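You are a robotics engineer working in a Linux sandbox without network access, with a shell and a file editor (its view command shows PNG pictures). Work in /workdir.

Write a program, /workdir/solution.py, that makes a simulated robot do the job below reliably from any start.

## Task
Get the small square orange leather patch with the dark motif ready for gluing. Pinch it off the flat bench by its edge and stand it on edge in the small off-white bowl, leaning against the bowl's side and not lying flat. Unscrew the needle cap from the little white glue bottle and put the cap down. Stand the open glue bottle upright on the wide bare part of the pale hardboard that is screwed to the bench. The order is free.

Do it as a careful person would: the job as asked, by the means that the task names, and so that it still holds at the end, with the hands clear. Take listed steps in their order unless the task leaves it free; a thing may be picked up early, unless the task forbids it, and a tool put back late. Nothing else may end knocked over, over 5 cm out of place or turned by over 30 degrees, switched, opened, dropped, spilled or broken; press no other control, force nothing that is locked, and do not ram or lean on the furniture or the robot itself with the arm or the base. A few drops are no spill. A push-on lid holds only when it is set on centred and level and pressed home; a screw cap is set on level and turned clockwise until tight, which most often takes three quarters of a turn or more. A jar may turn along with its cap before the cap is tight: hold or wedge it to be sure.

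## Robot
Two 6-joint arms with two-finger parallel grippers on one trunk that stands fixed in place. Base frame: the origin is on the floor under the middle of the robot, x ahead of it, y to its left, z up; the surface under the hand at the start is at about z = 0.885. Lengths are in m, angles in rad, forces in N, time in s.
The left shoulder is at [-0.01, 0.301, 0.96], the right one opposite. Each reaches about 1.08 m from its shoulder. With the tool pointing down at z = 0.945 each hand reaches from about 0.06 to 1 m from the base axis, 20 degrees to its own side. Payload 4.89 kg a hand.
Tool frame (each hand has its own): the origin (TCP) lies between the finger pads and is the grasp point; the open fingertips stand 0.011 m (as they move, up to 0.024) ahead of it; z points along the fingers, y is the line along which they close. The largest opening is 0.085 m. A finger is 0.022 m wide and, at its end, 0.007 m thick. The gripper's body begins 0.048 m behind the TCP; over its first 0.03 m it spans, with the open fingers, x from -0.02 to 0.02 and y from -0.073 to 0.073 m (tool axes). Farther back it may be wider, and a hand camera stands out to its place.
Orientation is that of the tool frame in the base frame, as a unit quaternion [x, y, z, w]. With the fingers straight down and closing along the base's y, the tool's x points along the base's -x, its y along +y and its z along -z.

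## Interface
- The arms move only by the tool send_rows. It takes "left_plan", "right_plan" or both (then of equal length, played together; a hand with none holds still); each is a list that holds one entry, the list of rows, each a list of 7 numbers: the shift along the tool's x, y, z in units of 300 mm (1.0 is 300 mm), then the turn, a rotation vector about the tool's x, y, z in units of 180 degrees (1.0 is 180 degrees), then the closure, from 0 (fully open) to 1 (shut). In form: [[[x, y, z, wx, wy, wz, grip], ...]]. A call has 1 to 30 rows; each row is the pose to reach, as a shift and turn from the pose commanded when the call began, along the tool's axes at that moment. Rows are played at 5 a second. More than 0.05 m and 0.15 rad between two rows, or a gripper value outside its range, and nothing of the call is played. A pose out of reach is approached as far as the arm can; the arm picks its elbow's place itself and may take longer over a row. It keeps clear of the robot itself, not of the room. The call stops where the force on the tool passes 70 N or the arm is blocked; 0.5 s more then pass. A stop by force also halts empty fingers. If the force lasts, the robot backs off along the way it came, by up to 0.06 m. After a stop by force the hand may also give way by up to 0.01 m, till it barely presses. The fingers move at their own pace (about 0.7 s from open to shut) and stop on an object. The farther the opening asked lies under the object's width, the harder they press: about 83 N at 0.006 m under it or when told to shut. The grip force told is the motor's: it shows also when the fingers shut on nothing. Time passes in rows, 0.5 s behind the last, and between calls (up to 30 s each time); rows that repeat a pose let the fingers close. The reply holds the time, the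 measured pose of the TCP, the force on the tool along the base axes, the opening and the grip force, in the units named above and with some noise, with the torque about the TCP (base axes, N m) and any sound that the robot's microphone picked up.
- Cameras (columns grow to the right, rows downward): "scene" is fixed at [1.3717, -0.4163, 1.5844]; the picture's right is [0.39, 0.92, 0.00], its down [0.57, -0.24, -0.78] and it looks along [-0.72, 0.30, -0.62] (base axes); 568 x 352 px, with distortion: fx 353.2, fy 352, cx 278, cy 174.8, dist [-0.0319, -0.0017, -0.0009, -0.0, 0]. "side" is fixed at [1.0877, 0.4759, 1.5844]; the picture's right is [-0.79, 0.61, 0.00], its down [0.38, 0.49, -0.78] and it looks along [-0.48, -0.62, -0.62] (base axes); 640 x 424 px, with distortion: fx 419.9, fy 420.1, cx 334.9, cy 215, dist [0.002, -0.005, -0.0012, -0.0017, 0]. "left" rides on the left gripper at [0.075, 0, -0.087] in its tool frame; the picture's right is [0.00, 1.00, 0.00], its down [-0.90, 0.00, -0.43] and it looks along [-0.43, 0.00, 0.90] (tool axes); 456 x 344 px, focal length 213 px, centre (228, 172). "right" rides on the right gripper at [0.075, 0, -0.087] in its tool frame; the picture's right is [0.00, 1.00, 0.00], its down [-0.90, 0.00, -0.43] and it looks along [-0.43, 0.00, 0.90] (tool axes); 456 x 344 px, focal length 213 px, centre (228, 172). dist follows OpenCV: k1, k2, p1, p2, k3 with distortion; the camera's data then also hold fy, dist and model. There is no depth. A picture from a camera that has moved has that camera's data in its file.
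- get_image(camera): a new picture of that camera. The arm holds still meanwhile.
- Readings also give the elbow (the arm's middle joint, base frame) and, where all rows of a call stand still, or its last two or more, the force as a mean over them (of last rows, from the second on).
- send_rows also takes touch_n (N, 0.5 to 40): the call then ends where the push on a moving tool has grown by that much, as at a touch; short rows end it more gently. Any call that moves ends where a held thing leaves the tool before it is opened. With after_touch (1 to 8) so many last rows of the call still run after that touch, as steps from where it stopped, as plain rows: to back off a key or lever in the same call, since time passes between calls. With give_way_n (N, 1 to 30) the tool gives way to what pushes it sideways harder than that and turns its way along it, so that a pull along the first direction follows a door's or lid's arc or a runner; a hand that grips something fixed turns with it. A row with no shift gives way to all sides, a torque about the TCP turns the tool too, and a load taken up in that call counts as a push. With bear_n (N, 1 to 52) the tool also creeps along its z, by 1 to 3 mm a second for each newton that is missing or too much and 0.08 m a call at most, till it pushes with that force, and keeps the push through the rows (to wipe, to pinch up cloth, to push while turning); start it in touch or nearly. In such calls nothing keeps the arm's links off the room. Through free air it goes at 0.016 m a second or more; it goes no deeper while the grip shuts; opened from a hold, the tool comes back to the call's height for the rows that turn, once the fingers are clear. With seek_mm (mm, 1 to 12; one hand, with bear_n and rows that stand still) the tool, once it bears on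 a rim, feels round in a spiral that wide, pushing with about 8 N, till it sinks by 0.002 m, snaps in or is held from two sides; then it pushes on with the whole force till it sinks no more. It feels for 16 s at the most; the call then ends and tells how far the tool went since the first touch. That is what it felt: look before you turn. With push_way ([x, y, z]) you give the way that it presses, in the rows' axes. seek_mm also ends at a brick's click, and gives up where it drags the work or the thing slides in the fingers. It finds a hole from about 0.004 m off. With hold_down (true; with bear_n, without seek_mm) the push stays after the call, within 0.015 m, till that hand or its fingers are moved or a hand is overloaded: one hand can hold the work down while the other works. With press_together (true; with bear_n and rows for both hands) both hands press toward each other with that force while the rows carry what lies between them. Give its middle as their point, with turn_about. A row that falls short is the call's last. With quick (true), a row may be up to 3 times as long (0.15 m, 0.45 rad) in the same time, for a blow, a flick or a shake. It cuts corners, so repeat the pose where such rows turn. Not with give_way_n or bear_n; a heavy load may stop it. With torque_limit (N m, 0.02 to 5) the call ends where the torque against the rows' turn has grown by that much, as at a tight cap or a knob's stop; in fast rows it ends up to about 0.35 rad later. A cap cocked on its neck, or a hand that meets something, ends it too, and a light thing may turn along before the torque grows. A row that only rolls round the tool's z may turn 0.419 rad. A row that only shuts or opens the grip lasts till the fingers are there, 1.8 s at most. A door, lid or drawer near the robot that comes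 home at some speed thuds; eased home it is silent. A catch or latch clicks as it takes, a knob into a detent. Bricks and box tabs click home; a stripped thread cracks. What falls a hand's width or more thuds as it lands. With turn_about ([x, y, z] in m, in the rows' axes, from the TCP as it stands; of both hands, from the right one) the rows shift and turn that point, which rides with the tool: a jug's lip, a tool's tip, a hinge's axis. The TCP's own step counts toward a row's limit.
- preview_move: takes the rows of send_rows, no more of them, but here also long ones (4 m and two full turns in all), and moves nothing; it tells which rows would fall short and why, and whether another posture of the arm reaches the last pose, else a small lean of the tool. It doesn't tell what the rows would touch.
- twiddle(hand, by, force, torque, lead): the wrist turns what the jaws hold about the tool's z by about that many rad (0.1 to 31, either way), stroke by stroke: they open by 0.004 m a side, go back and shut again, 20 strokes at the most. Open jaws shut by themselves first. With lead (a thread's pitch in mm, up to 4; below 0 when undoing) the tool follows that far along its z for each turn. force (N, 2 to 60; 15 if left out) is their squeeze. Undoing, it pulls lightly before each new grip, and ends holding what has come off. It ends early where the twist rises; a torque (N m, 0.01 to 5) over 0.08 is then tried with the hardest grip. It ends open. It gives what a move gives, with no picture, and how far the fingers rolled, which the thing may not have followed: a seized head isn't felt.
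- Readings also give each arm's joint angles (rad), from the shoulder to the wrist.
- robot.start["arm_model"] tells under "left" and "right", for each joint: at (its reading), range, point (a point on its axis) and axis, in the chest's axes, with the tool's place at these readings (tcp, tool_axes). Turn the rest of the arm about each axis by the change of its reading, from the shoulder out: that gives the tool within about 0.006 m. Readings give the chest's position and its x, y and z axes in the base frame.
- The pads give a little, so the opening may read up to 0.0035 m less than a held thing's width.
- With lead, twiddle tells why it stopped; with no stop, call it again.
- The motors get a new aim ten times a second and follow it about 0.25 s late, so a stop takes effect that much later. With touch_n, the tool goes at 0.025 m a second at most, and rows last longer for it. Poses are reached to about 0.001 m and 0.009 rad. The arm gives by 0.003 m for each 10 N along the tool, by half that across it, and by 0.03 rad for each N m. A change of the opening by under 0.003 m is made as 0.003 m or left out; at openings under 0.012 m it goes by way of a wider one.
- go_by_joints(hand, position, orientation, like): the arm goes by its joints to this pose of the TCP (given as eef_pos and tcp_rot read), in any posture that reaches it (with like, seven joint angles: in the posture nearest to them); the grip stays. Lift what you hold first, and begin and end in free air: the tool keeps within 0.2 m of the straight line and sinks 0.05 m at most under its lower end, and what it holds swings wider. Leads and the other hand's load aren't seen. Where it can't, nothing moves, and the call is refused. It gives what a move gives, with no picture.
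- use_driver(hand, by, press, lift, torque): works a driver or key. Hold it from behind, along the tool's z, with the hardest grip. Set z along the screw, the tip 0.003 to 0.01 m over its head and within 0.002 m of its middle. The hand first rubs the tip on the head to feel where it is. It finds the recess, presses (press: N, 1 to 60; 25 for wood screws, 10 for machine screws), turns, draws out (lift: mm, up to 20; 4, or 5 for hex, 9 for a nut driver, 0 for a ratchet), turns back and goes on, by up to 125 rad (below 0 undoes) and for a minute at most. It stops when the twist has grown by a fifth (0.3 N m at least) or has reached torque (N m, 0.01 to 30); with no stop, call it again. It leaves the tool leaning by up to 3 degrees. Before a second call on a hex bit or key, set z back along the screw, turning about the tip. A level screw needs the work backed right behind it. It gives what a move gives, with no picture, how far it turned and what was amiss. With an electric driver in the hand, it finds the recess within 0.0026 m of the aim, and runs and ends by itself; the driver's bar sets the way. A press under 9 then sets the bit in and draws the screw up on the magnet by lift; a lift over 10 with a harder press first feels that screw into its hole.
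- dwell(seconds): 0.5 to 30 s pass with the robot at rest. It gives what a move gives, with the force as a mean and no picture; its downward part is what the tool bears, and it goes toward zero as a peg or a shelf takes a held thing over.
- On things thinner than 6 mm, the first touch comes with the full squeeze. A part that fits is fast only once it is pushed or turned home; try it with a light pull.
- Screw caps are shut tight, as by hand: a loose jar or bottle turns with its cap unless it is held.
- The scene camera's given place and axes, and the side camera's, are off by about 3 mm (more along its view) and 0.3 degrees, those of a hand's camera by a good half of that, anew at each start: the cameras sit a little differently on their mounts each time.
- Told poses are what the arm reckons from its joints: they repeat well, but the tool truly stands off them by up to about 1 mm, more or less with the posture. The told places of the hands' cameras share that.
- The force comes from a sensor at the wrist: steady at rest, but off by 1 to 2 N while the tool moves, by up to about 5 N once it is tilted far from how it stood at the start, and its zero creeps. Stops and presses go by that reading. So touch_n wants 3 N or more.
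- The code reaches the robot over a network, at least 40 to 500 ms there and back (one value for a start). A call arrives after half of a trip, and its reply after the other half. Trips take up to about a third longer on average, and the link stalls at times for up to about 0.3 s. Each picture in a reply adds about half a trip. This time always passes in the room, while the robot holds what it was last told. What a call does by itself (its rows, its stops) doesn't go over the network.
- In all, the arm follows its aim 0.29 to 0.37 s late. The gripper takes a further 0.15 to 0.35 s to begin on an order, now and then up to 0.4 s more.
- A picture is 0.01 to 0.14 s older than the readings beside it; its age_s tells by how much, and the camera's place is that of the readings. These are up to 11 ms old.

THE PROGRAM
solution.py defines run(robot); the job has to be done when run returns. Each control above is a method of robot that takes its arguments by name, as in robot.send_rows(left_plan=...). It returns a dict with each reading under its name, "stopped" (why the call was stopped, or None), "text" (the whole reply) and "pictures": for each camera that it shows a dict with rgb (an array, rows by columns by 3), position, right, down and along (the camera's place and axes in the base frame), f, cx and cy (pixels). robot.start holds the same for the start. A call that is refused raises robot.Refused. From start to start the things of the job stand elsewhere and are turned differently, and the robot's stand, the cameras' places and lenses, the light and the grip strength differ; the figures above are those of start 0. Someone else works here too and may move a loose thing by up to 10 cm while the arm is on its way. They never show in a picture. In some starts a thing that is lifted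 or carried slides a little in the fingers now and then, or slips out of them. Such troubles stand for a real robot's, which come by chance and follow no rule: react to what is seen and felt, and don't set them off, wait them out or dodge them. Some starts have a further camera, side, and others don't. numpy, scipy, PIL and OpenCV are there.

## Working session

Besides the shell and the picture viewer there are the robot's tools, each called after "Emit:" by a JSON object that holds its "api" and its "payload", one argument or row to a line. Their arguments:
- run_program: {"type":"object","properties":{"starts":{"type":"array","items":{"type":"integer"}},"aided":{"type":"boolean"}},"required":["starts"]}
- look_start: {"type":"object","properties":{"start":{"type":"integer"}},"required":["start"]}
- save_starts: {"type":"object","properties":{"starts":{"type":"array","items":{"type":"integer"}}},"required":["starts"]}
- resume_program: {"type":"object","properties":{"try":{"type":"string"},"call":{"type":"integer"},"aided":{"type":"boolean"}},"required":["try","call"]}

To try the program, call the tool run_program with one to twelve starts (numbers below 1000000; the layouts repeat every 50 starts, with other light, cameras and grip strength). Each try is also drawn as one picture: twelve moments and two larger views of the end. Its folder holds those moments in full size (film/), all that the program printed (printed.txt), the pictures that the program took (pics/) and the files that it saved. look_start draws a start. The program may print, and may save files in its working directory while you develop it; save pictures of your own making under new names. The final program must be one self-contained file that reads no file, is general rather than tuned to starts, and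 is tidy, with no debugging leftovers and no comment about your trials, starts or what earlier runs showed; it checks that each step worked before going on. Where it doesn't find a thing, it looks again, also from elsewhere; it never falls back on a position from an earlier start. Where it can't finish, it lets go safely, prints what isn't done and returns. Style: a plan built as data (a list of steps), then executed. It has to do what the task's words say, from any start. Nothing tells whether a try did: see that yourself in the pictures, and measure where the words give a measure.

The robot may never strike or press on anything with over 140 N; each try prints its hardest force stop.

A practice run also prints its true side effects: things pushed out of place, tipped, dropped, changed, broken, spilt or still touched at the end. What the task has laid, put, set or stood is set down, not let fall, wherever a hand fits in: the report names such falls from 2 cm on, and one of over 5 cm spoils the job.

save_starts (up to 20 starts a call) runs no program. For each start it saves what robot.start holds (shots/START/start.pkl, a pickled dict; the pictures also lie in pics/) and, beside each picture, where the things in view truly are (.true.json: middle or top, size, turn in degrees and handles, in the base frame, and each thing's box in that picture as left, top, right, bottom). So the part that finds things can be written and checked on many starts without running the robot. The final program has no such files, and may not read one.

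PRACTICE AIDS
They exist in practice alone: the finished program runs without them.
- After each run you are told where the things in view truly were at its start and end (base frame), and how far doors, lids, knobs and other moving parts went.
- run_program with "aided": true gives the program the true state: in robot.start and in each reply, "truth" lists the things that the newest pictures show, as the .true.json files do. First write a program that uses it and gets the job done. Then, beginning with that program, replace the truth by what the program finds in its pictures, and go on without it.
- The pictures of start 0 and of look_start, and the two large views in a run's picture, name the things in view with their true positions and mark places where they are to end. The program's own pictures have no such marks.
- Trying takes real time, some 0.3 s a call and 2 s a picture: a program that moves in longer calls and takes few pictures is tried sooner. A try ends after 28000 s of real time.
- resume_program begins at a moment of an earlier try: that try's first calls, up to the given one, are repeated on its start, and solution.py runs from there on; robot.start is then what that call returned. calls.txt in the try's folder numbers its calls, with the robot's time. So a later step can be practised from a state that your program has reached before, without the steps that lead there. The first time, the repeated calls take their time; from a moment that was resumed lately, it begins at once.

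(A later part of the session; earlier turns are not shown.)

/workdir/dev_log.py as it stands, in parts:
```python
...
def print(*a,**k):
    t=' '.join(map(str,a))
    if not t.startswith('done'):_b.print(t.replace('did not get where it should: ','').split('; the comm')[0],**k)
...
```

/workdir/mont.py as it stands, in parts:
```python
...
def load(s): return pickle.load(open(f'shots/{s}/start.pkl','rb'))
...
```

Emit:
{"api": "run_program", "payload": {
  "starts": [100,101,103,105,109,111,113,115,117,129,130,134],
  "aided": false
}}

```text
start 100: the program ran to its end; ended at 440 s after 189 calls; force stops 0; side effects: none; picture: runs/044_start100/film.png
truly, at the start (base frame, m): square leather patch middle [0.518, -0.206, 0.886], turned -45.0 degrees; dye dish middle [0.361, -0.402, 0.903], turned 79.0 degrees; glue bottle middle [0.988, 0.091, 0.923], turned -90.0 degrees; bare hardboard top [0.76, -0.425, 0.888], turned -90.0 degrees; rounded leather panel middle [0.73, 0.213, 0.891], turned -89.0 degrees; rounded leather panel middle [0.745, 0.192, 0.896], turned -85.0 degrees; rounded leather panel middle [0.736, 0.206, 0.893], turned -86.0 degrees; rounded leather panel middle [0.747, 0.197, 0.894], turned -83.0 degrees; leather pocket strip middle [0.753, 0.034, 0.89], turned -86.0 degrees; leather pocket strip middle [0.756, 0.025, 0.892], turned -90.0 degrees; leather pocket strip middle [0.765, 0.013, 0.894], turned -98.0 degrees; leather pocket strip middle [0.767, 0.012, 0.895], turned -98.0 degrees; rotary tool middle [0.726, 0.347, 0.9], turned -6.0 degrees; grid mat middle [0.829, 0.0, 0.889], turned -90.0 degrees; sanding drum middle [0.826, 0.335, 0.9], turned to 0.0 degrees (shut 0.0, open 360.0)
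truly, at the end (base frame, m): square leather patch middle [0.357, -0.429, 0.913], turned -173.0 degrees; dye dish middle [0.36, -0.405, 0.903], turned 80.0 degrees; glue bottle middle [0.689, -0.391, 0.921], turned -128.0 degrees; bare hardboard top [0.76, -0.425, 0.888], turned -90.0 degrees; lever punch ram middle [0.76, -0.675, 1.066], slid to -0.0 (shut 0.0, open 0.036)
truly, parts that move: sanding drum turns from 0 (shut) to 360 (open) degrees: 0 at the start, 0 to 0 on the way, 0 at the end; lever punch ram slides from 0 (shut) to 36 (open) mm: -0 at the start, -0 to -0 on the way, -0 at the end; lever punch lever turns from 0 (shut) to 90 (open) degrees: -0 at the start, -0 to -0 on the way, -0 at the end
lean 75  lean 75

start 101: the program ran to its end; ended at 375 s after 185 calls; force stops 0; side effects: none; picture: runs/044_start101/film.png
truly, at the start (base frame, m): square leather patch middle [0.368, -0.161, 0.886], turned -35.0 degrees; dye dish middle [0.513, -0.044, 0.903], turned 91.0 degrees; glue bottle middle [0.988, 0.191, 0.923], turned -90.0 degrees; bare hardboard top [0.76, -0.325, 0.888], turned -90.0 degrees; leather pocket strip middle [0.753, 0.134, 0.89], turned -86.0 degrees; leather pocket strip middle [0.756, 0.125, 0.892], turned -90.0 degrees; leather pocket strip middle [0.765, 0.113, 0.894], turned -98.0 degrees; leather pocket strip middle [0.767, 0.112, 0.895], turned -98.0 degrees; rounded leather panel middle [0.746, 0.292, 0.896], turned -85.0 degrees; rounded leather panel middle [0.736, 0.306, 0.893], turned -86.0 degrees; rounded leather panel middle [0.73, 0.313, 0.891], turned -89.0 degrees; rounded leather panel middle [0.747, 0.297, 0.894], turned -83.0 degrees; rosette tooling stamp middle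 [0.725, -0.456, 0.893], turned -90.0 degrees; camouflage wallet blank middle [0.778, -0.054, 0.892], turned -104.0 degrees; grid mat middle [0.829, 0.1, 0.889], turned -90.0 degrees; rotary tool switch middle [0.691, 0.451, 0.918], slid to 0.0 (shut 0.0, open 0.007)
truly, at the end (base frame, m): square leather patch middle [0.539, -0.033, 0.913], turned -53.0 degrees; dye dish middle [0.516, -0.042, 0.903], turned 90.0 degrees; glue bottle middle [0.691, -0.289, 0.921], turned -127.0 degrees; bare hardboard top [0.76, -0.325, 0.888], turned -90.0 degrees; lever punch ram middle [0.76, -0.575, 1.066], slid to -0.0 (shut 0.0, open 0.036); lever punch lever middle [0.788, -0.629, 1.221], turned to -0.0 degrees (shut 0.0, open 90.0); rotary tool middle [0.726, 0.447, 0.9], turned -6.0 degrees; rosette tooling stamp middle [0.725, -0.456, 0.893], turned -90.0 degrees
truly, parts that move: rotary tool switch slides from 0 (shut) to 7 (open) mm: 0 at the start, 0 to 0 on the way, 0 at the end; lever punch ram slides from 0 (shut) to 36 (open) mm: -0 at the start, -0 to -0 on the way, -0 at the end; lever punch lever turns from 0 (shut) to 90 (open) degrees: -0 at the start, -0 to -0 on the way, -0 at the end; sanding drum turns from 0 (shut) to 360 (open) degrees: 0 at the start, 0 to 0 on the way, 0 at the end
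lean 75  lean 75

start 103: the program ran to its end; ended at 497 s after 246 calls; force stops 0; side effects: none; picture: runs/044_start103/film.png
truly, at the start (base frame, m): square leather patch middle [0.319, -0.055, 0.886], turned -102.0 degrees; dye dish middle [0.384, -0.473, 0.903], turned -169.0 degrees; glue bottle middle [0.988, 0.141, 0.923], turned -90.0 degrees; bare hardboard top [0.76, -0.375, 0.888], turned -90.0 degrees; rosette tooling stamp middle [0.725, -0.506, 0.893], turned -90.0 degrees; lever punch ram middle [0.76, -0.625, 1.066], slid to -0.0 (shut 0.0, open 0.036); camouflage wallet blank middle [0.778, -0.104, 0.892], turned -104.0 degrees; lever punch lever middle [0.788, -0.679, 1.221], turned to -0.0 degrees (shut 0.0, open 90.0); leather pocket strip middle [0.753, 0.084, 0.89], turned -86.0 degrees; leather pocket strip middle [0.756, 0.075, 0.892], turned -90.0 degrees; leather pocket strip middle [0.765, 0.063, 0.894], turned -98.0 degrees; leather pocket strip middle [0.767, 0.062, 0.895], turned -98.0 degrees; rounded leather panel middle [0.746, 0.242, 0.896], turned -85.0 degrees; rounded leather panel middle [0.73, 0.263, 0.891], turned -89.0 degrees; rounded leather panel middle [0.736, 0.256, 0.893], turned -86.0 degrees; rounded leather panel middle [0.747, 0.247, 0.894], turned -83.0 degrees
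truly, at the end (base frame, m): square leather patch middle [0.38, -0.503, 0.913], turned -175.0 degrees; dye dish middle [0.384, -0.479, 0.903], turned -167.0 degrees; glue bottle middle [0.691, -0.342, 0.921], turned -127.0 degrees; bare hardboard top [0.76, -0.375, 0.888], turned -90.0 degrees; lever punch ram middle [0.76, -0.625, 1.066], slid to -0.0 (shut 0.0, open 0.036); lever punch lever middle [0.788, -0.679, 1.221], turned to -0.0 degrees (shut 0.0, open 90.0)
truly, parts that move: lever punch ram slides from 0 (shut) to 36 (open) mm: -0 at the start, -0 to -0 on the way, -0 at the end; lever punch lever turns from 0 (shut) to 90 (open) degrees: -0 at the start, -0 to -0 on the way, -0 at the end; sanding drum turns from 0 (shut) to 360 (open) degrees: 0 at the start, 0 to 0 on the way, 0 at the end; top drawer slides from 0 (shut) to 475 (open) mm: 0 at the start, 0 to 0 on the way, 0 at the end
pinch_patch: the patch stayed on the bench
lean None  empty_bowl: the hand did not get hold of the bowl
lean 77  lean 77

start 105: the program ran to its end; ended at 343 s after 181 calls; force stops 0; side effects: none; picture: runs/044_start105/film.png
truly, at the start (base frame, m): square leather patch middle [0.345, -0.091, 0.886], turned 29.0 degrees; dye dish middle [0.456, -0.138, 0.903], turned -60.0 degrees; glue bottle middle [0.938, 0.141, 0.923], turned -90.0 degrees; bare hardboard top [0.71, -0.375, 0.888], turned -90.0 degrees; rounded leather panel middle [0.696, 0.242, 0.896], turned -85.0 degrees; rounded leather panel middle [0.686, 0.256, 0.893], turned -86.0 degrees; rounded leather panel middle [0.68, 0.263, 0.891], turned -89.0 degrees; rounded leather panel middle [0.697, 0.247, 0.894], turned -83.0 degrees; leather pocket strip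 middle [0.703, 0.084, 0.89], turned -86.0 degrees; leather pocket strip middle [0.706, 0.075, 0.892], turned -90.0 degrees; leather pocket strip middle [0.715, 0.063, 0.894], turned -98.0 degrees; leather pocket strip middle [0.717, 0.062, 0.895], turned -98.0 degrees; rotary tool switch middle [0.641, 0.401, 0.918], slid to 0.0 (shut 0.0, open 0.007); rotary tool middle [0.676, 0.397, 0.9], turned -6.0 degrees; grid mat middle [0.779, 0.05, 0.889], turned -90.0 degrees; sanding drum middle [0.776, 0.385, 0.9], turned to 0.0 degrees (shut 0.0, open 360.0)
truly, at the end (base frame, m): square leather patch middle [0.482, -0.128, 0.913], turned -55.0 degrees; dye dish middle [0.459, -0.137, 0.903], turned -60.0 degrees; glue bottle middle [0.638, -0.343, 0.921], turned -129.0 degrees; bare hardboard top [0.71, -0.375, 0.888], turned -90.0 degrees; lever punch ram middle [0.71, -0.625, 1.066], slid to -0.0 (shut 0.0, open 0.036); lever punch lever middle [0.738, -0.679, 1.221], turned to -0.0 degrees (shut 0.0, open 90.0); rosette tooling stamp middle [0.675, -0.506, 0.893], turned -90.0 degrees; rotary tool middle [0.676, 0.397, 0.9], turned -6.0 degrees
truly, parts that move: rotary tool switch slides from 0 (shut) to 7 (open) mm: 0 at the start, 0 to 0 on the way, 0 at the end; sanding drum turns from 0 (shut) to 360 (open) degrees: 0 at the start, 0 to 0 on the way, 0 at the end; lever punch ram slides from 0 (shut) to 36 (open) mm: -0 at the start, -0 to -0 on the way, -0 at the end; lever punch lever turns from 0 (shut) to 90 (open) degrees: -0 at the start, -0 to -0 on the way, -0 at the end
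lean 76  lean 75

start 109: the program ran to its end; ended at 376 s after 189 calls; force stops 0; side effects: none; picture: runs/044_start109/film.png
truly, at the start (base frame, m): square leather patch middle [0.326, 0.018, 0.886], turned -162.0 degrees; dye dish middle [0.492, -0.055, 0.903], turned 171.0 degrees; glue bottle middle [0.938, 0.191, 0.923], turned -90.0 degrees; bare hardboard top [0.71, -0.325, 0.888], turned -90.0 degrees; rounded leather panel middle [0.695, 0.292, 0.896], turned -85.0 degrees; rounded leather panel middle [0.68, 0.313, 0.891], turned -89.0 degrees; rounded leather panel middle [0.686, 0.306, 0.893], turned -86.0 degrees; rounded leather panel middle [0.697, 0.297, 0.894], turned -83.0 degrees; leather pocket strip middle [0.703, 0.134, 0.89], turned -86.0 degrees; leather pocket strip middle [0.706, 0.125, 0.892], turned -90.0 degrees; leather pocket strip middle [0.715, 0.113, 0.894], turned -98.0 degrees; leather pocket strip middle [0.717, 0.113, 0.895], turned -98.0 degrees; rotary tool middle [0.676, 0.447, 0.9], turned -6.0 degrees; grid mat middle [0.779, 0.1, 0.889], turned -90.0 degrees; sanding drum middle [0.776, 0.436, 0.9], turned to 0.0 degrees (shut 0.0, open 360.0)
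truly, at the end (base frame, m): square leather patch middle [0.512, -0.038, 0.913], turned 149.0 degrees; dye dish middle [0.494, -0.053, 0.903], turned 172.0 degrees; glue bottle middle [0.636, -0.289, 0.921], turned -128.0 degrees; bare hardboard top [0.71, -0.325, 0.888], turned -90.0 degrees; lever punch ram middle [0.71, -0.575, 1.066], slid to -0.0 (shut 0.0, open 0.036); lever punch lever middle [0.738, -0.629, 1.221], turned to -0.0 degrees (shut 0.0, open 90.0); rotary tool middle [0.676, 0.447, 0.9], turned -6.0 degrees; rosette tooling stamp middle [0.675, -0.456, 0.893], turned -90.0 degrees; rounded leather panel middle [0.68, 0.313, 0.891], turned -89.0 degrees; rounded leather panel middle [0.686, 0.306, 0.893], turned -86.0 degrees
truly, parts that move: sanding drum turns from 0 (shut) to 360 (open) degrees: 0 at the start, 0 to 0 on the way, 0 at the end; lever punch ram slides from 0 (shut) to 36 (open) mm: -0 at the start, -0 to -0 on the way, -0 at the end; lever punch lever turns from 0 (shut) to 90 (open) degrees: -0 at the start, -0 to -0 on the way, -0 at the end
lean 75  lean 75

start 111: the program ran to its end; ended at 403 s after 181 calls; force stops 0; side effects: none; picture: runs/044_start111/film.png
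truly, at the start (base frame, m): square leather patch middle [0.449, -0.084, 0.886], turned 9.0 degrees; dye dish middle [0.488, -0.234, 0.903], turned -168.0 degrees; glue bottle middle [0.938, 0.141, 0.923], turned -90.0 degrees; bare hardboard top [0.71, -0.375, 0.888], turned -90.0 degrees; leather pocket strip middle [0.703, 0.084, 0.89], turned -86.0 degrees; leather pocket strip middle [0.706, 0.075, 0.892], turned -90.0 degrees; leather pocket strip middle [0.715, 0.063, 0.894], turned -98.0 degrees; leather pocket strip middle [0.717, 0.062, 0.895], turned -98.0 degrees; rounded leather panel middle [0.696, 0.242, 0.896], turned -85.0 degrees; rounded leather panel middle [0.686, 0.256, 0.893], turned -86.0 degrees; rounded leather panel middle [0.697, 0.247, 0.894], turned -83.0 degrees; rounded leather panel middle [0.68, 0.263, 0.891], turned -89.0 degrees; grid mat middle [0.779, 0.05, 0.889], turned -90.0 degrees; rotary tool switch middle [0.641, 0.401, 0.918], slid to 0.0 (shut 0.0, open 0.007); rotary tool middle [0.676, 0.397, 0.9], turned -6.0 degrees; camouflage wallet blank middle [0.728, -0.104, 0.892], turned -104.0 degrees
truly, at the end (base frame, m): square leather patch middle [0.513, -0.224, 0.913], turned -54.0 degrees; dye dish middle [0.49, -0.233, 0.903], turned -168.0 degrees; glue bottle middle [0.64, -0.34, 0.921], turned -129.0 degrees; bare hardboard top [0.71, -0.375, 0.888], turned -90.0 degrees; lever punch ram middle [0.71, -0.625, 1.066], slid to -0.0 (shut 0.0, open 0.036); rotary tool switch middle [0.641, 0.401, 0.918], slid to 0.0 (shut 0.0, open 0.007); lever punch lever middle [0.738, -0.679, 1.221], turned to -0.0 degrees (shut 0.0, open 90.0); rosette tooling stamp middle [0.675, -0.506, 0.893], turned -90.0 degrees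; rotary tool middle [0.676, 0.397, 0.9], turned -6.0 degrees
truly, parts that move: rotary tool switch slides from 0 (shut) to 7 (open) mm: 0 at the start, 0 to 0 on the way, 0 at the end; lever punch ram slides from 0 (shut) to 36 (open) mm: -0 at the start, -0 to -0 on the way, -0 at the end; lever punch lever turns from 0 (shut) to 90 (open) degrees: -0 at the start, -0 to -0 on the way, -0 at the end; sanding drum turns from 0 (shut) to 360 (open) degrees: 0 at the start, 0 to 0 on the way, 0 at the end
lean 76  lean 75

start 113: the program ran to its end; ended at 359 s after 184 calls; force stops 0; side effects: none; picture: runs/044_start113/film.png
truly, at the start (base frame, m): square leather patch middle [0.421, -0.09, 0.886], turned -161.0 degrees; dye dish middle [0.34, -0.198, 0.903], turned 140.0 degrees; glue bottle middle [0.938, 0.091, 0.923], turned -90.0 degrees; bare hardboard top [0.71, -0.425, 0.888], turned -90.0 degrees; lever punch ram middle [0.71, -0.675, 1.066], slid to -0.0 (shut 0.0, open 0.036); rosette tooling stamp middle [0.675, -0.556, 0.893], turned -90.0 degrees; lever punch lever middle [0.738, -0.729, 1.221], turned to -0.0 degrees (shut 0.0, open 90.0); camouflage wallet blank middle [0.728, -0.154, 0.892], turned -104.0 degrees; sandpaper piece middle [0.855, -0.512, 0.888], its own corners [[0.827, -0.504, 0.888], [0.849, -0.543, 0.888], [0.883, -0.518, 0.888], [0.861, -0.482, 0.888]], 100% lying open
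truly, at the end (base frame, m): square leather patch middle [0.364, -0.208, 0.912], turned 93.0 degrees; dye dish middle [0.342, -0.199, 0.903], turned 140.0 degrees; glue bottle middle [0.639, -0.394, 0.921], turned -127.0 degrees; bare hardboard top [0.71, -0.425, 0.888], turned -90.0 degrees; rotary tool switch middle [0.641, 0.351, 0.918], slid to 0.0 (shut 0.0, open 0.007); lever punch ram middle [0.71, -0.675, 1.066], slid to -0.0 (shut 0.0, open 0.036); rosette tooling stamp middle [0.675, -0.556, 0.893], turned -90.0 degrees; rotary tool middle [0.676, 0.347, 0.9], turned -6.0 degrees; lever punch lever middle [0.738, -0.729, 1.221], turned to -0.0 degrees (shut 0.0, open 90.0); needle cap middle [0.717, -0.391, 0.908], turned -127.0 degrees
truly, parts that move: lever punch ram slides from 0 (shut) to 36 (open) mm: -0 at the start, -0 to -0 on the way, -0 at the end; lever punch lever turns from 0 (shut) to 90 (open) degrees: -0 at the start, -0 to -0 on the way, -0 at the end; rotary tool switch slides from 0 (shut) to 7 (open) mm: 0 at the start, 0 to 0 on the way, 0 at the end; sanding drum turns from 0 (shut) to 360 (open) degrees: 0 at the start, 0 to 0 on the way, 0 at the end
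lean 73  lean 73

start 115: the program ran to its end; ended at 561 s after 268 calls; force stops 0; side effects: none; picture: runs/044_start115/film.png
truly, at the start (base frame, m): square leather patch middle [0.409, -0.071, 0.886], turned -112.0 degrees; dye dish middle [0.325, -0.372, 0.903], turned 138.0 degrees; glue bottle middle [0.938, 0.191, 0.923], turned -90.0 degrees; bare hardboard top [0.71, -0.325, 0.888], turned -90.0 degrees; lever punch ram middle [0.71, -0.575, 1.066], slid to -0.0 (shut 0.0, open 0.036); rosette tooling stamp middle [0.675, -0.456, 0.893], turned -90.0 degrees; lever punch lever middle [0.738, -0.629, 1.221], turned to -0.0 degrees (shut 0.0, open 90.0); camouflage wallet blank middle [0.728, -0.054, 0.892], turned -104.0 degrees
truly, at the end (base frame, m): square leather patch middle [0.317, -0.346, 0.912], turned -148.0 degrees; dye dish middle [0.321, -0.37, 0.903], turned 138.0 degrees; glue bottle middle [0.637, -0.287, 0.921], turned -93.0 degrees; bare hardboard top [0.71, -0.325, 0.888], turned -90.0 degrees; lever punch ram middle [0.71, -0.575, 1.066], slid to -0.0 (shut 0.0, open 0.036); lever punch lever middle [0.738, -0.629, 1.221], turned to -0.0 degrees (shut 0.0, open 90.0); rotary tool middle [0.676, 0.447, 0.9], turned -6.0 degrees; rosette tooling stamp middle [0.675, -0.456, 0.893], turned -90.0 degrees; rounded leather panel middle [0.68, 0.313, 0.891], turned -89.0 degrees; rounded leather panel middle [0.686, 0.306, 0.893], turned -86.0 degrees
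truly, parts that move: lever punch ram slides from 0 (shut) to 36 (open) mm: -0 at the start, -0 to -0 on the way, -0 at the end; lever punch lever turns from 0 (shut) to 90 (open) degrees: -0 at the start, -0 to -0 on the way, -0 at the end; sanding drum turns from 0 (shut) to 360 (open) degrees: 0 at the start, 0 to 0 on the way, 0 at the end
carry_patch: the patch is not between the fingers
lean None  empty_bowl: the patch is still in the bowl
lean None  lean 74  lean 74

start 117: the program ran to its end; ended at 529 s after 226 calls; force stops 0; side effects: none; picture: runs/044_start117/film.png
truly, at the start (base frame, m): square leather patch middle [0.474, -0.147, 0.886], turned 148.0 degrees; dye dish middle [0.461, -0.396, 0.903], turned 43.0 degrees; glue bottle middle [0.938, 0.141, 0.923], turned -90.0 degrees; bare hardboard top [0.71, -0.375, 0.888], turned -90.0 degrees; leather pocket strip middle [0.703, 0.084, 0.89], turned -86.0 degrees; leather pocket strip middle [0.706, 0.075, 0.892], turned -90.0 degrees; leather pocket strip middle [0.715, 0.063, 0.894], turned -98.0 degrees; leather pocket strip middle [0.717, 0.063, 0.895], turned -98.0 degrees; rounded leather panel middle [0.695, 0.242, 0.896], turned -85.0 degrees; rounded leather panel middle [0.686, 0.256, 0.893], turned -86.0 degrees; rounded leather panel middle [0.68, 0.263, 0.891], turned -89.0 degrees; rounded leather panel middle [0.697, 0.247, 0.894], turned -83.0 degrees; rosette tooling stamp middle [0.675, -0.506, 0.893], turned -90.0 degrees; lever punch ram middle [0.71, -0.625, 1.066], slid to -0.0 (shut 0.0, open 0.036); grid mat middle [0.779, 0.05, 0.889], turned -90.0 degrees; camouflage wallet blank middle [0.728, -0.104, 0.892], turned -104.0 degrees
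truly, at the end (base frame, m): square leather patch middle [0.48, -0.413, 0.912], turned 71.0 degrees; dye dish middle [0.462, -0.398, 0.903], turned 44.0 degrees; glue bottle middle [0.647, -0.358, 0.921], turned -58.0 degrees; bare hardboard top [0.71, -0.375, 0.888], turned -90.0 degrees; lever punch ram middle [0.71, -0.625, 1.066], slid to -0.0 (shut 0.0, open 0.036); lever punch lever middle [0.738, -0.679, 1.221], turned to -0.0 degrees (shut 0.0, open 90.0); rosette tooling stamp middle [0.675, -0.506, 0.893], turned -90.0 degrees; rotary tool middle [0.676, 0.397, 0.9], turned -6.0 degrees
truly, parts that move: lever punch ram slides from 0 (shut) to 36 (open) mm: -0 at the start, -0 to -0 on the way, -0 at the end; lever punch lever turns from 0 (shut) to 90 (open) degrees: -0 at the start, -0 to -0 on the way, -0 at the end; sanding drum turns from 0 (shut) to 360 (open) degrees: 0 at the start, 0 to 0 on the way, 0 at the end
stand_bottle: the bottle has slipped in the hand
unscrew_cap: the hands do not hold the cap and the bottle
lean 75  lean 75

start 129: the program ran to its end; ended at 465 s after 203 calls; force stops 0; side effects: none; picture: runs/044_start129/film.png
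truly, at the start (base frame, m): square leather patch middle [0.366, 0.134, 0.886], turned -146.0 degrees; dye dish middle [0.293, -0.246, 0.903], turned 140.0 degrees; glue bottle middle [0.938, 0.141, 0.923], turned -90.0 degrees; bare hardboard top [0.71, -0.375, 0.888], turned -90.0 degrees; rounded leather panel middle [0.695, 0.242, 0.896], turned -85.0 degrees; rounded leather panel middle [0.686, 0.256, 0.893], turned -86.0 degrees; rounded leather panel middle [0.68, 0.263, 0.891], turned -89.0 degrees; rounded leather panel middle [0.697, 0.247, 0.894], turned -83.0 degrees; leather pocket strip middle [0.703, 0.084, 0.89], turned -86.0 degrees; leather pocket strip middle [0.706, 0.075, 0.892], turned -90.0 degrees; leather pocket strip middle [0.715, 0.063, 0.894], turned -98.0 degrees; leather pocket strip middle [0.717, 0.063, 0.895], turned -98.0 degrees; rotary tool middle [0.676, 0.397, 0.9], turned -6.0 degrees; grid mat middle [0.779, 0.05, 0.889], turned -90.0 degrees; rosette tooling stamp middle [0.675, -0.506, 0.893], turned -90.0 degrees; camouflage wallet blank middle [0.728, -0.104, 0.892], turned -104.0 degrees
truly, at the end (base frame, m): square leather patch middle [0.28, -0.27, 0.913], turned 167.0 degrees; dye dish middle [0.292, -0.248, 0.903], turned 141.0 degrees; glue bottle middle [0.643, -0.342, 0.921], turned -125.0 degrees; bare hardboard top [0.71, -0.375, 0.888], turned -90.0 degrees; lever punch ram middle [0.71, -0.625, 1.066], slid to -0.0 (shut 0.0, open 0.036); lever punch lever middle [0.738, -0.679, 1.221], turned to -0.0 degrees (shut 0.0, open 90.0); rosette tooling stamp middle [0.675, -0.506, 0.893], turned -90.0 degrees; rotary tool middle [0.676, 0.397, 0.9], turned -6.0 degrees
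truly, parts that move: lever punch ram slides from 0 (shut) to 36 (open) mm: -0 at the start, -0 to -0 on the way, -0 at the end; lever punch lever turns from 0 (shut) to 90 (open) degrees: -0 at the start, -0 to -0 on the way, -0 at the end; sanding drum turns from 0 (shut) to 360 (open) degrees: 0 at the start, 0 to 0 on the way, 0 at the end
lean 76  lean 76

start 130: the program ran to its end; ended at 419 s after 216 calls; force stops 0; side effects: none; picture: runs/044_start130/film.png
truly, at the start (base frame, m): square leather patch middle [0.326, -0.013, 0.886], turned -8.0 degrees; dye dish middle [0.428, -0.071, 0.903], turned -98.0 degrees; glue bottle middle [0.938, 0.141, 0.923], turned -90.0 degrees; bare hardboard top [0.71, -0.375, 0.888], turned -90.0 degrees; leather pocket strip middle [0.703, 0.084, 0.89], turned -86.0 degrees; leather pocket strip middle [0.706, 0.075, 0.892], turned -90.0 degrees; leather pocket strip middle [0.715, 0.063, 0.894], turned -98.0 degrees; leather pocket strip middle [0.717, 0.062, 0.895], turned -98.0 degrees; rounded leather panel middle [0.696, 0.242, 0.896], turned -85.0 degrees; rounded leather panel middle [0.686, 0.256, 0.893], turned -86.0 degrees; rounded leather panel middle [0.68, 0.263, 0.891], turned -89.0 degrees; rounded leather panel middle [0.697, 0.247, 0.894], turned -83.0 degrees; lever punch ram middle [0.71, -0.625, 1.066], slid to -0.0 (shut 0.0, open 0.036)
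truly, at the end (base frame, m): square leather patch middle [0.414, -0.093, 0.912], turned -9.0 degrees; dye dish middle [0.427, -0.073, 0.903], turned -98.0 degrees; glue bottle middle [0.635, -0.343, 0.921], turned -128.0 degrees; bare hardboard top [0.71, -0.375, 0.888], turned -90.0 degrees; lever punch ram middle [0.71, -0.625, 1.066], slid to -0.0 (shut 0.0, open 0.036); lever punch lever middle [0.738, -0.679, 1.221], turned to -0.0 degrees (shut 0.0, open 90.0); rosette tooling stamp middle [0.675, -0.506, 0.893], turned -90.0 degrees; rotary tool middle [0.676, 0.397, 0.9], turned -6.0 degrees; needle cap middle [0.717, -0.339, 0.908], turned -124.0 degrees
truly, parts that move: lever punch ram slides from 0 (shut) to 36 (open) mm: -0 at the start, -0 to -0 on the way, -0 at the end; lever punch lever turns from 0 (shut) to 90 (open) degrees: -0 at the start, -0 to -0 on the way, -0 at the end; sanding drum turns from 0 (shut) to 360 (open) degrees: 0 at the start, 0 to 0 on the way, 0 at the end
stand_bottle: the bottle has slipped in the hand
lean 75  lean 73

start 134: the program ran to its end; ended at 387 s after 185 calls; force stops 0; side effects: none; picture: runs/044_start134/film.png
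truly, at the start (base frame, m): square leather patch middle [0.299, 0.122, 0.886], turned 81.0 degrees; dye dish middle [0.441, -0.111, 0.903], turned -117.0 degrees; glue bottle middle [0.938, 0.141, 0.923], turned -90.0 degrees; bare hardboard top [0.71, -0.375, 0.888], turned -90.0 degrees; rotary tool switch middle [0.641, 0.401, 0.918], slid to 0.0 (shut 0.0, open 0.007); rounded leather panel middle [0.68, 0.263, 0.891], turned -89.0 degrees; rounded leather panel middle [0.686, 0.256, 0.893], turned -86.0 degrees; rounded leather panel middle [0.696, 0.242, 0.896], turned -85.0 degrees; rounded leather panel middle [0.697, 0.247, 0.894], turned -83.0 degrees; rotary tool middle [0.676, 0.397, 0.9], turned -6.0 degrees; sanding drum middle [0.776, 0.385, 0.9], turned to 0.0 degrees (shut 0.0, open 360.0); leather pocket strip middle [0.703, 0.084, 0.89], turned -86.0 degrees; leather pocket strip middle [0.706, 0.075, 0.892], turned -90.0 degrees; leather pocket strip middle [0.715, 0.063, 0.894], turned -98.0 degrees; leather pocket strip middle [0.717, 0.062, 0.895], turned -98.0 degrees; lever punch ram middle [0.71, -0.625, 1.066], slid to -0.0 (shut 0.0, open 0.036)
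truly, at the end (base frame, m): square leather patch middle [0.454, -0.135, 0.912], turned 51.0 degrees; dye dish middle [0.443, -0.114, 0.903], turned -117.0 degrees; glue bottle middle [0.637, -0.342, 0.921], turned -128.0 degrees; bare hardboard top [0.71, -0.375, 0.888], turned -90.0 degrees; lever punch ram middle [0.71, -0.625, 1.066], slid to -0.0 (shut 0.0, open 0.036); lever punch lever middle [0.738, -0.679, 1.221], turned to -0.0 degrees (shut 0.0, open 90.0); rosette tooling stamp middle [0.675, -0.506, 0.893], turned -90.0 degrees; rotary tool middle [0.676, 0.397, 0.9], turned -6.0 degrees
truly, parts that move: rotary tool switch slides from 0 (shut) to 7 (open) mm: 0 at the start, 0 to 0 on the way, 0 at the end; sanding drum turns from 0 (shut) to 360 (open) degrees: 0 at the start, 0 to 0 on the way, 0 at the end; lever punch ram slides from 0 (shut) to 36 (open) mm: -0 at the start, -0 to -0 on the way, -0 at the end; lever punch lever turns from 0 (shut) to 90 (open) degrees: -0 at the start, -0 to -0 on the way, -0 at the end
lean 72  lean 73
```

```bash
cd /workdir; cat > tl.py <<'P'
import json,sys
r=sys.argv[1];a,b=float(sys.argv[2]),float(sys.argv[3]);only=sys.argv[4].split(',') if len(sys.argv)>4 else None
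M=json.load(open(f'runs/{r}/moves.json'));L=json.load(open(f'runs/{r}/log.json'))
def sh(x):
    if isinstance(x,list):return [round(y,3) for y in (x[0] if isinstance(x[0],list) else x)]
    return x
ev=[(m[0],m[1][:10],m[3],(m[5] or '')[11:45],[round(x,3) for x in m[6]],m[7],m[8],m[9][2]) for m in M if a<m[0]<b and (only is None or m[1] in only)]
ev+=[(round(l['t'],1),'LOOK',k,l['via'][0][:10],[(f[0].replace('find_','')[:6],sh(f[1])) for f in l['found']]) for k,l in enumerate(L) if a<l['t']<b]
for e in sorted(ev,key=lambda e:e[0]):print(*e)
P
python3 - <<'P'
import json
for r in(103,115,117):
    M=json.load(open(f'/workdir/runs/044_start{r}/moves.json'));o=[]
    for m in M:
        if not o or o[-1][1]!=m[1]:o.append((round(m[0]),m[1]))
    print(r,' '.join(f'{t}:{n[:9]}' for t,n in o if t>(250 if r!=117 else 50) and (r!=117 or t<380)))
P
```

```text
103 255:bottle_is 274:lookouts 281:pinch_pat 303:let_go 308:look_into 314:move_bowl 328:let_go 332:look_into 336:lookouts 346:look_into 351:move_bowl 384:look_into 387:lookouts 396:pinch_pat 420:carry_pat 424:hover_by_ 427:lower_int 433:lean_patc 442:look_into 445:bottle_is 489:look_into 491:park_arms
115 257:release_b 261:use 270:bottle_is 289:lookouts 295:pinch_pat 321:carry_pat 325:hover_by_ 328:lower_int 333:let_go 338:look_into 340:move_bowl 386:look_into 392:let_go 394:look_into 396:move_bowl 440:look_into 445:lookouts 453:pinch_pat 478:carry_pat 481:hover_by_ 484:lower_int 491:lean_patc 500:look_into 503:bottle_is 547:look_into 554:park_arms
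117 66:stand_bot 92:let_go 98:use 109:bottle_is 127:use 133:grip_bott 156:unscrew_c 177:cap_comes 182:unscrew_c 190:let_go 203:use 210:bottle_is 237:use 243:grip_bott 265:unscrew_c 287:cap_comes 290:unscrew_c 304:cap_comes 308:unscrew_c 321:cap_comes 324:unscrew_c 337:cap_comes 340:unscrew_c 353:cap_comes 359:put_cap_d 374:release_b 379:use
```

```bash
cd /workdir && ls && wc -l p1_core.py p2_vision.py p3_job.py
```

```text
at.py
b1.py
b2.py
bowlstats.pkl
cs.py
dev_cap.py
dev_flat.py
dev_job0.py
dev_log.py
dev_peek.py
dev_prev.py
dev_rel.py
ds.py
e1.py
e10.py
e11.py
e12.py
e2.py
e3.py
e4.py
e5.py
e6.py
e7.py
e8.py
e9.py
ev.py
geo.py
h1.py
h2.py
h3.py
h4.py
h5.py
h6.py
h7.py
k1.py
k2.py
k3.py
k4.py
k5.py
k6.py
k7.py
k8.py
k9.py
lib.py
m.py
meas.py
mk.sh
mont.py
mt.py
mv.py
off.py
p1_core.py
p2_vision.py
p3_job.py
pics
r1.py
rep.py
rl.py
rl2.py
rs.py
rs2.py
rs3.py
runs
shots
solution.py
start0
sub.py
t.py
tab.py
tl.py
v
  301 p1_core.py
  398 p2_vision.py
  605 p3_job.py
 1304 total
```

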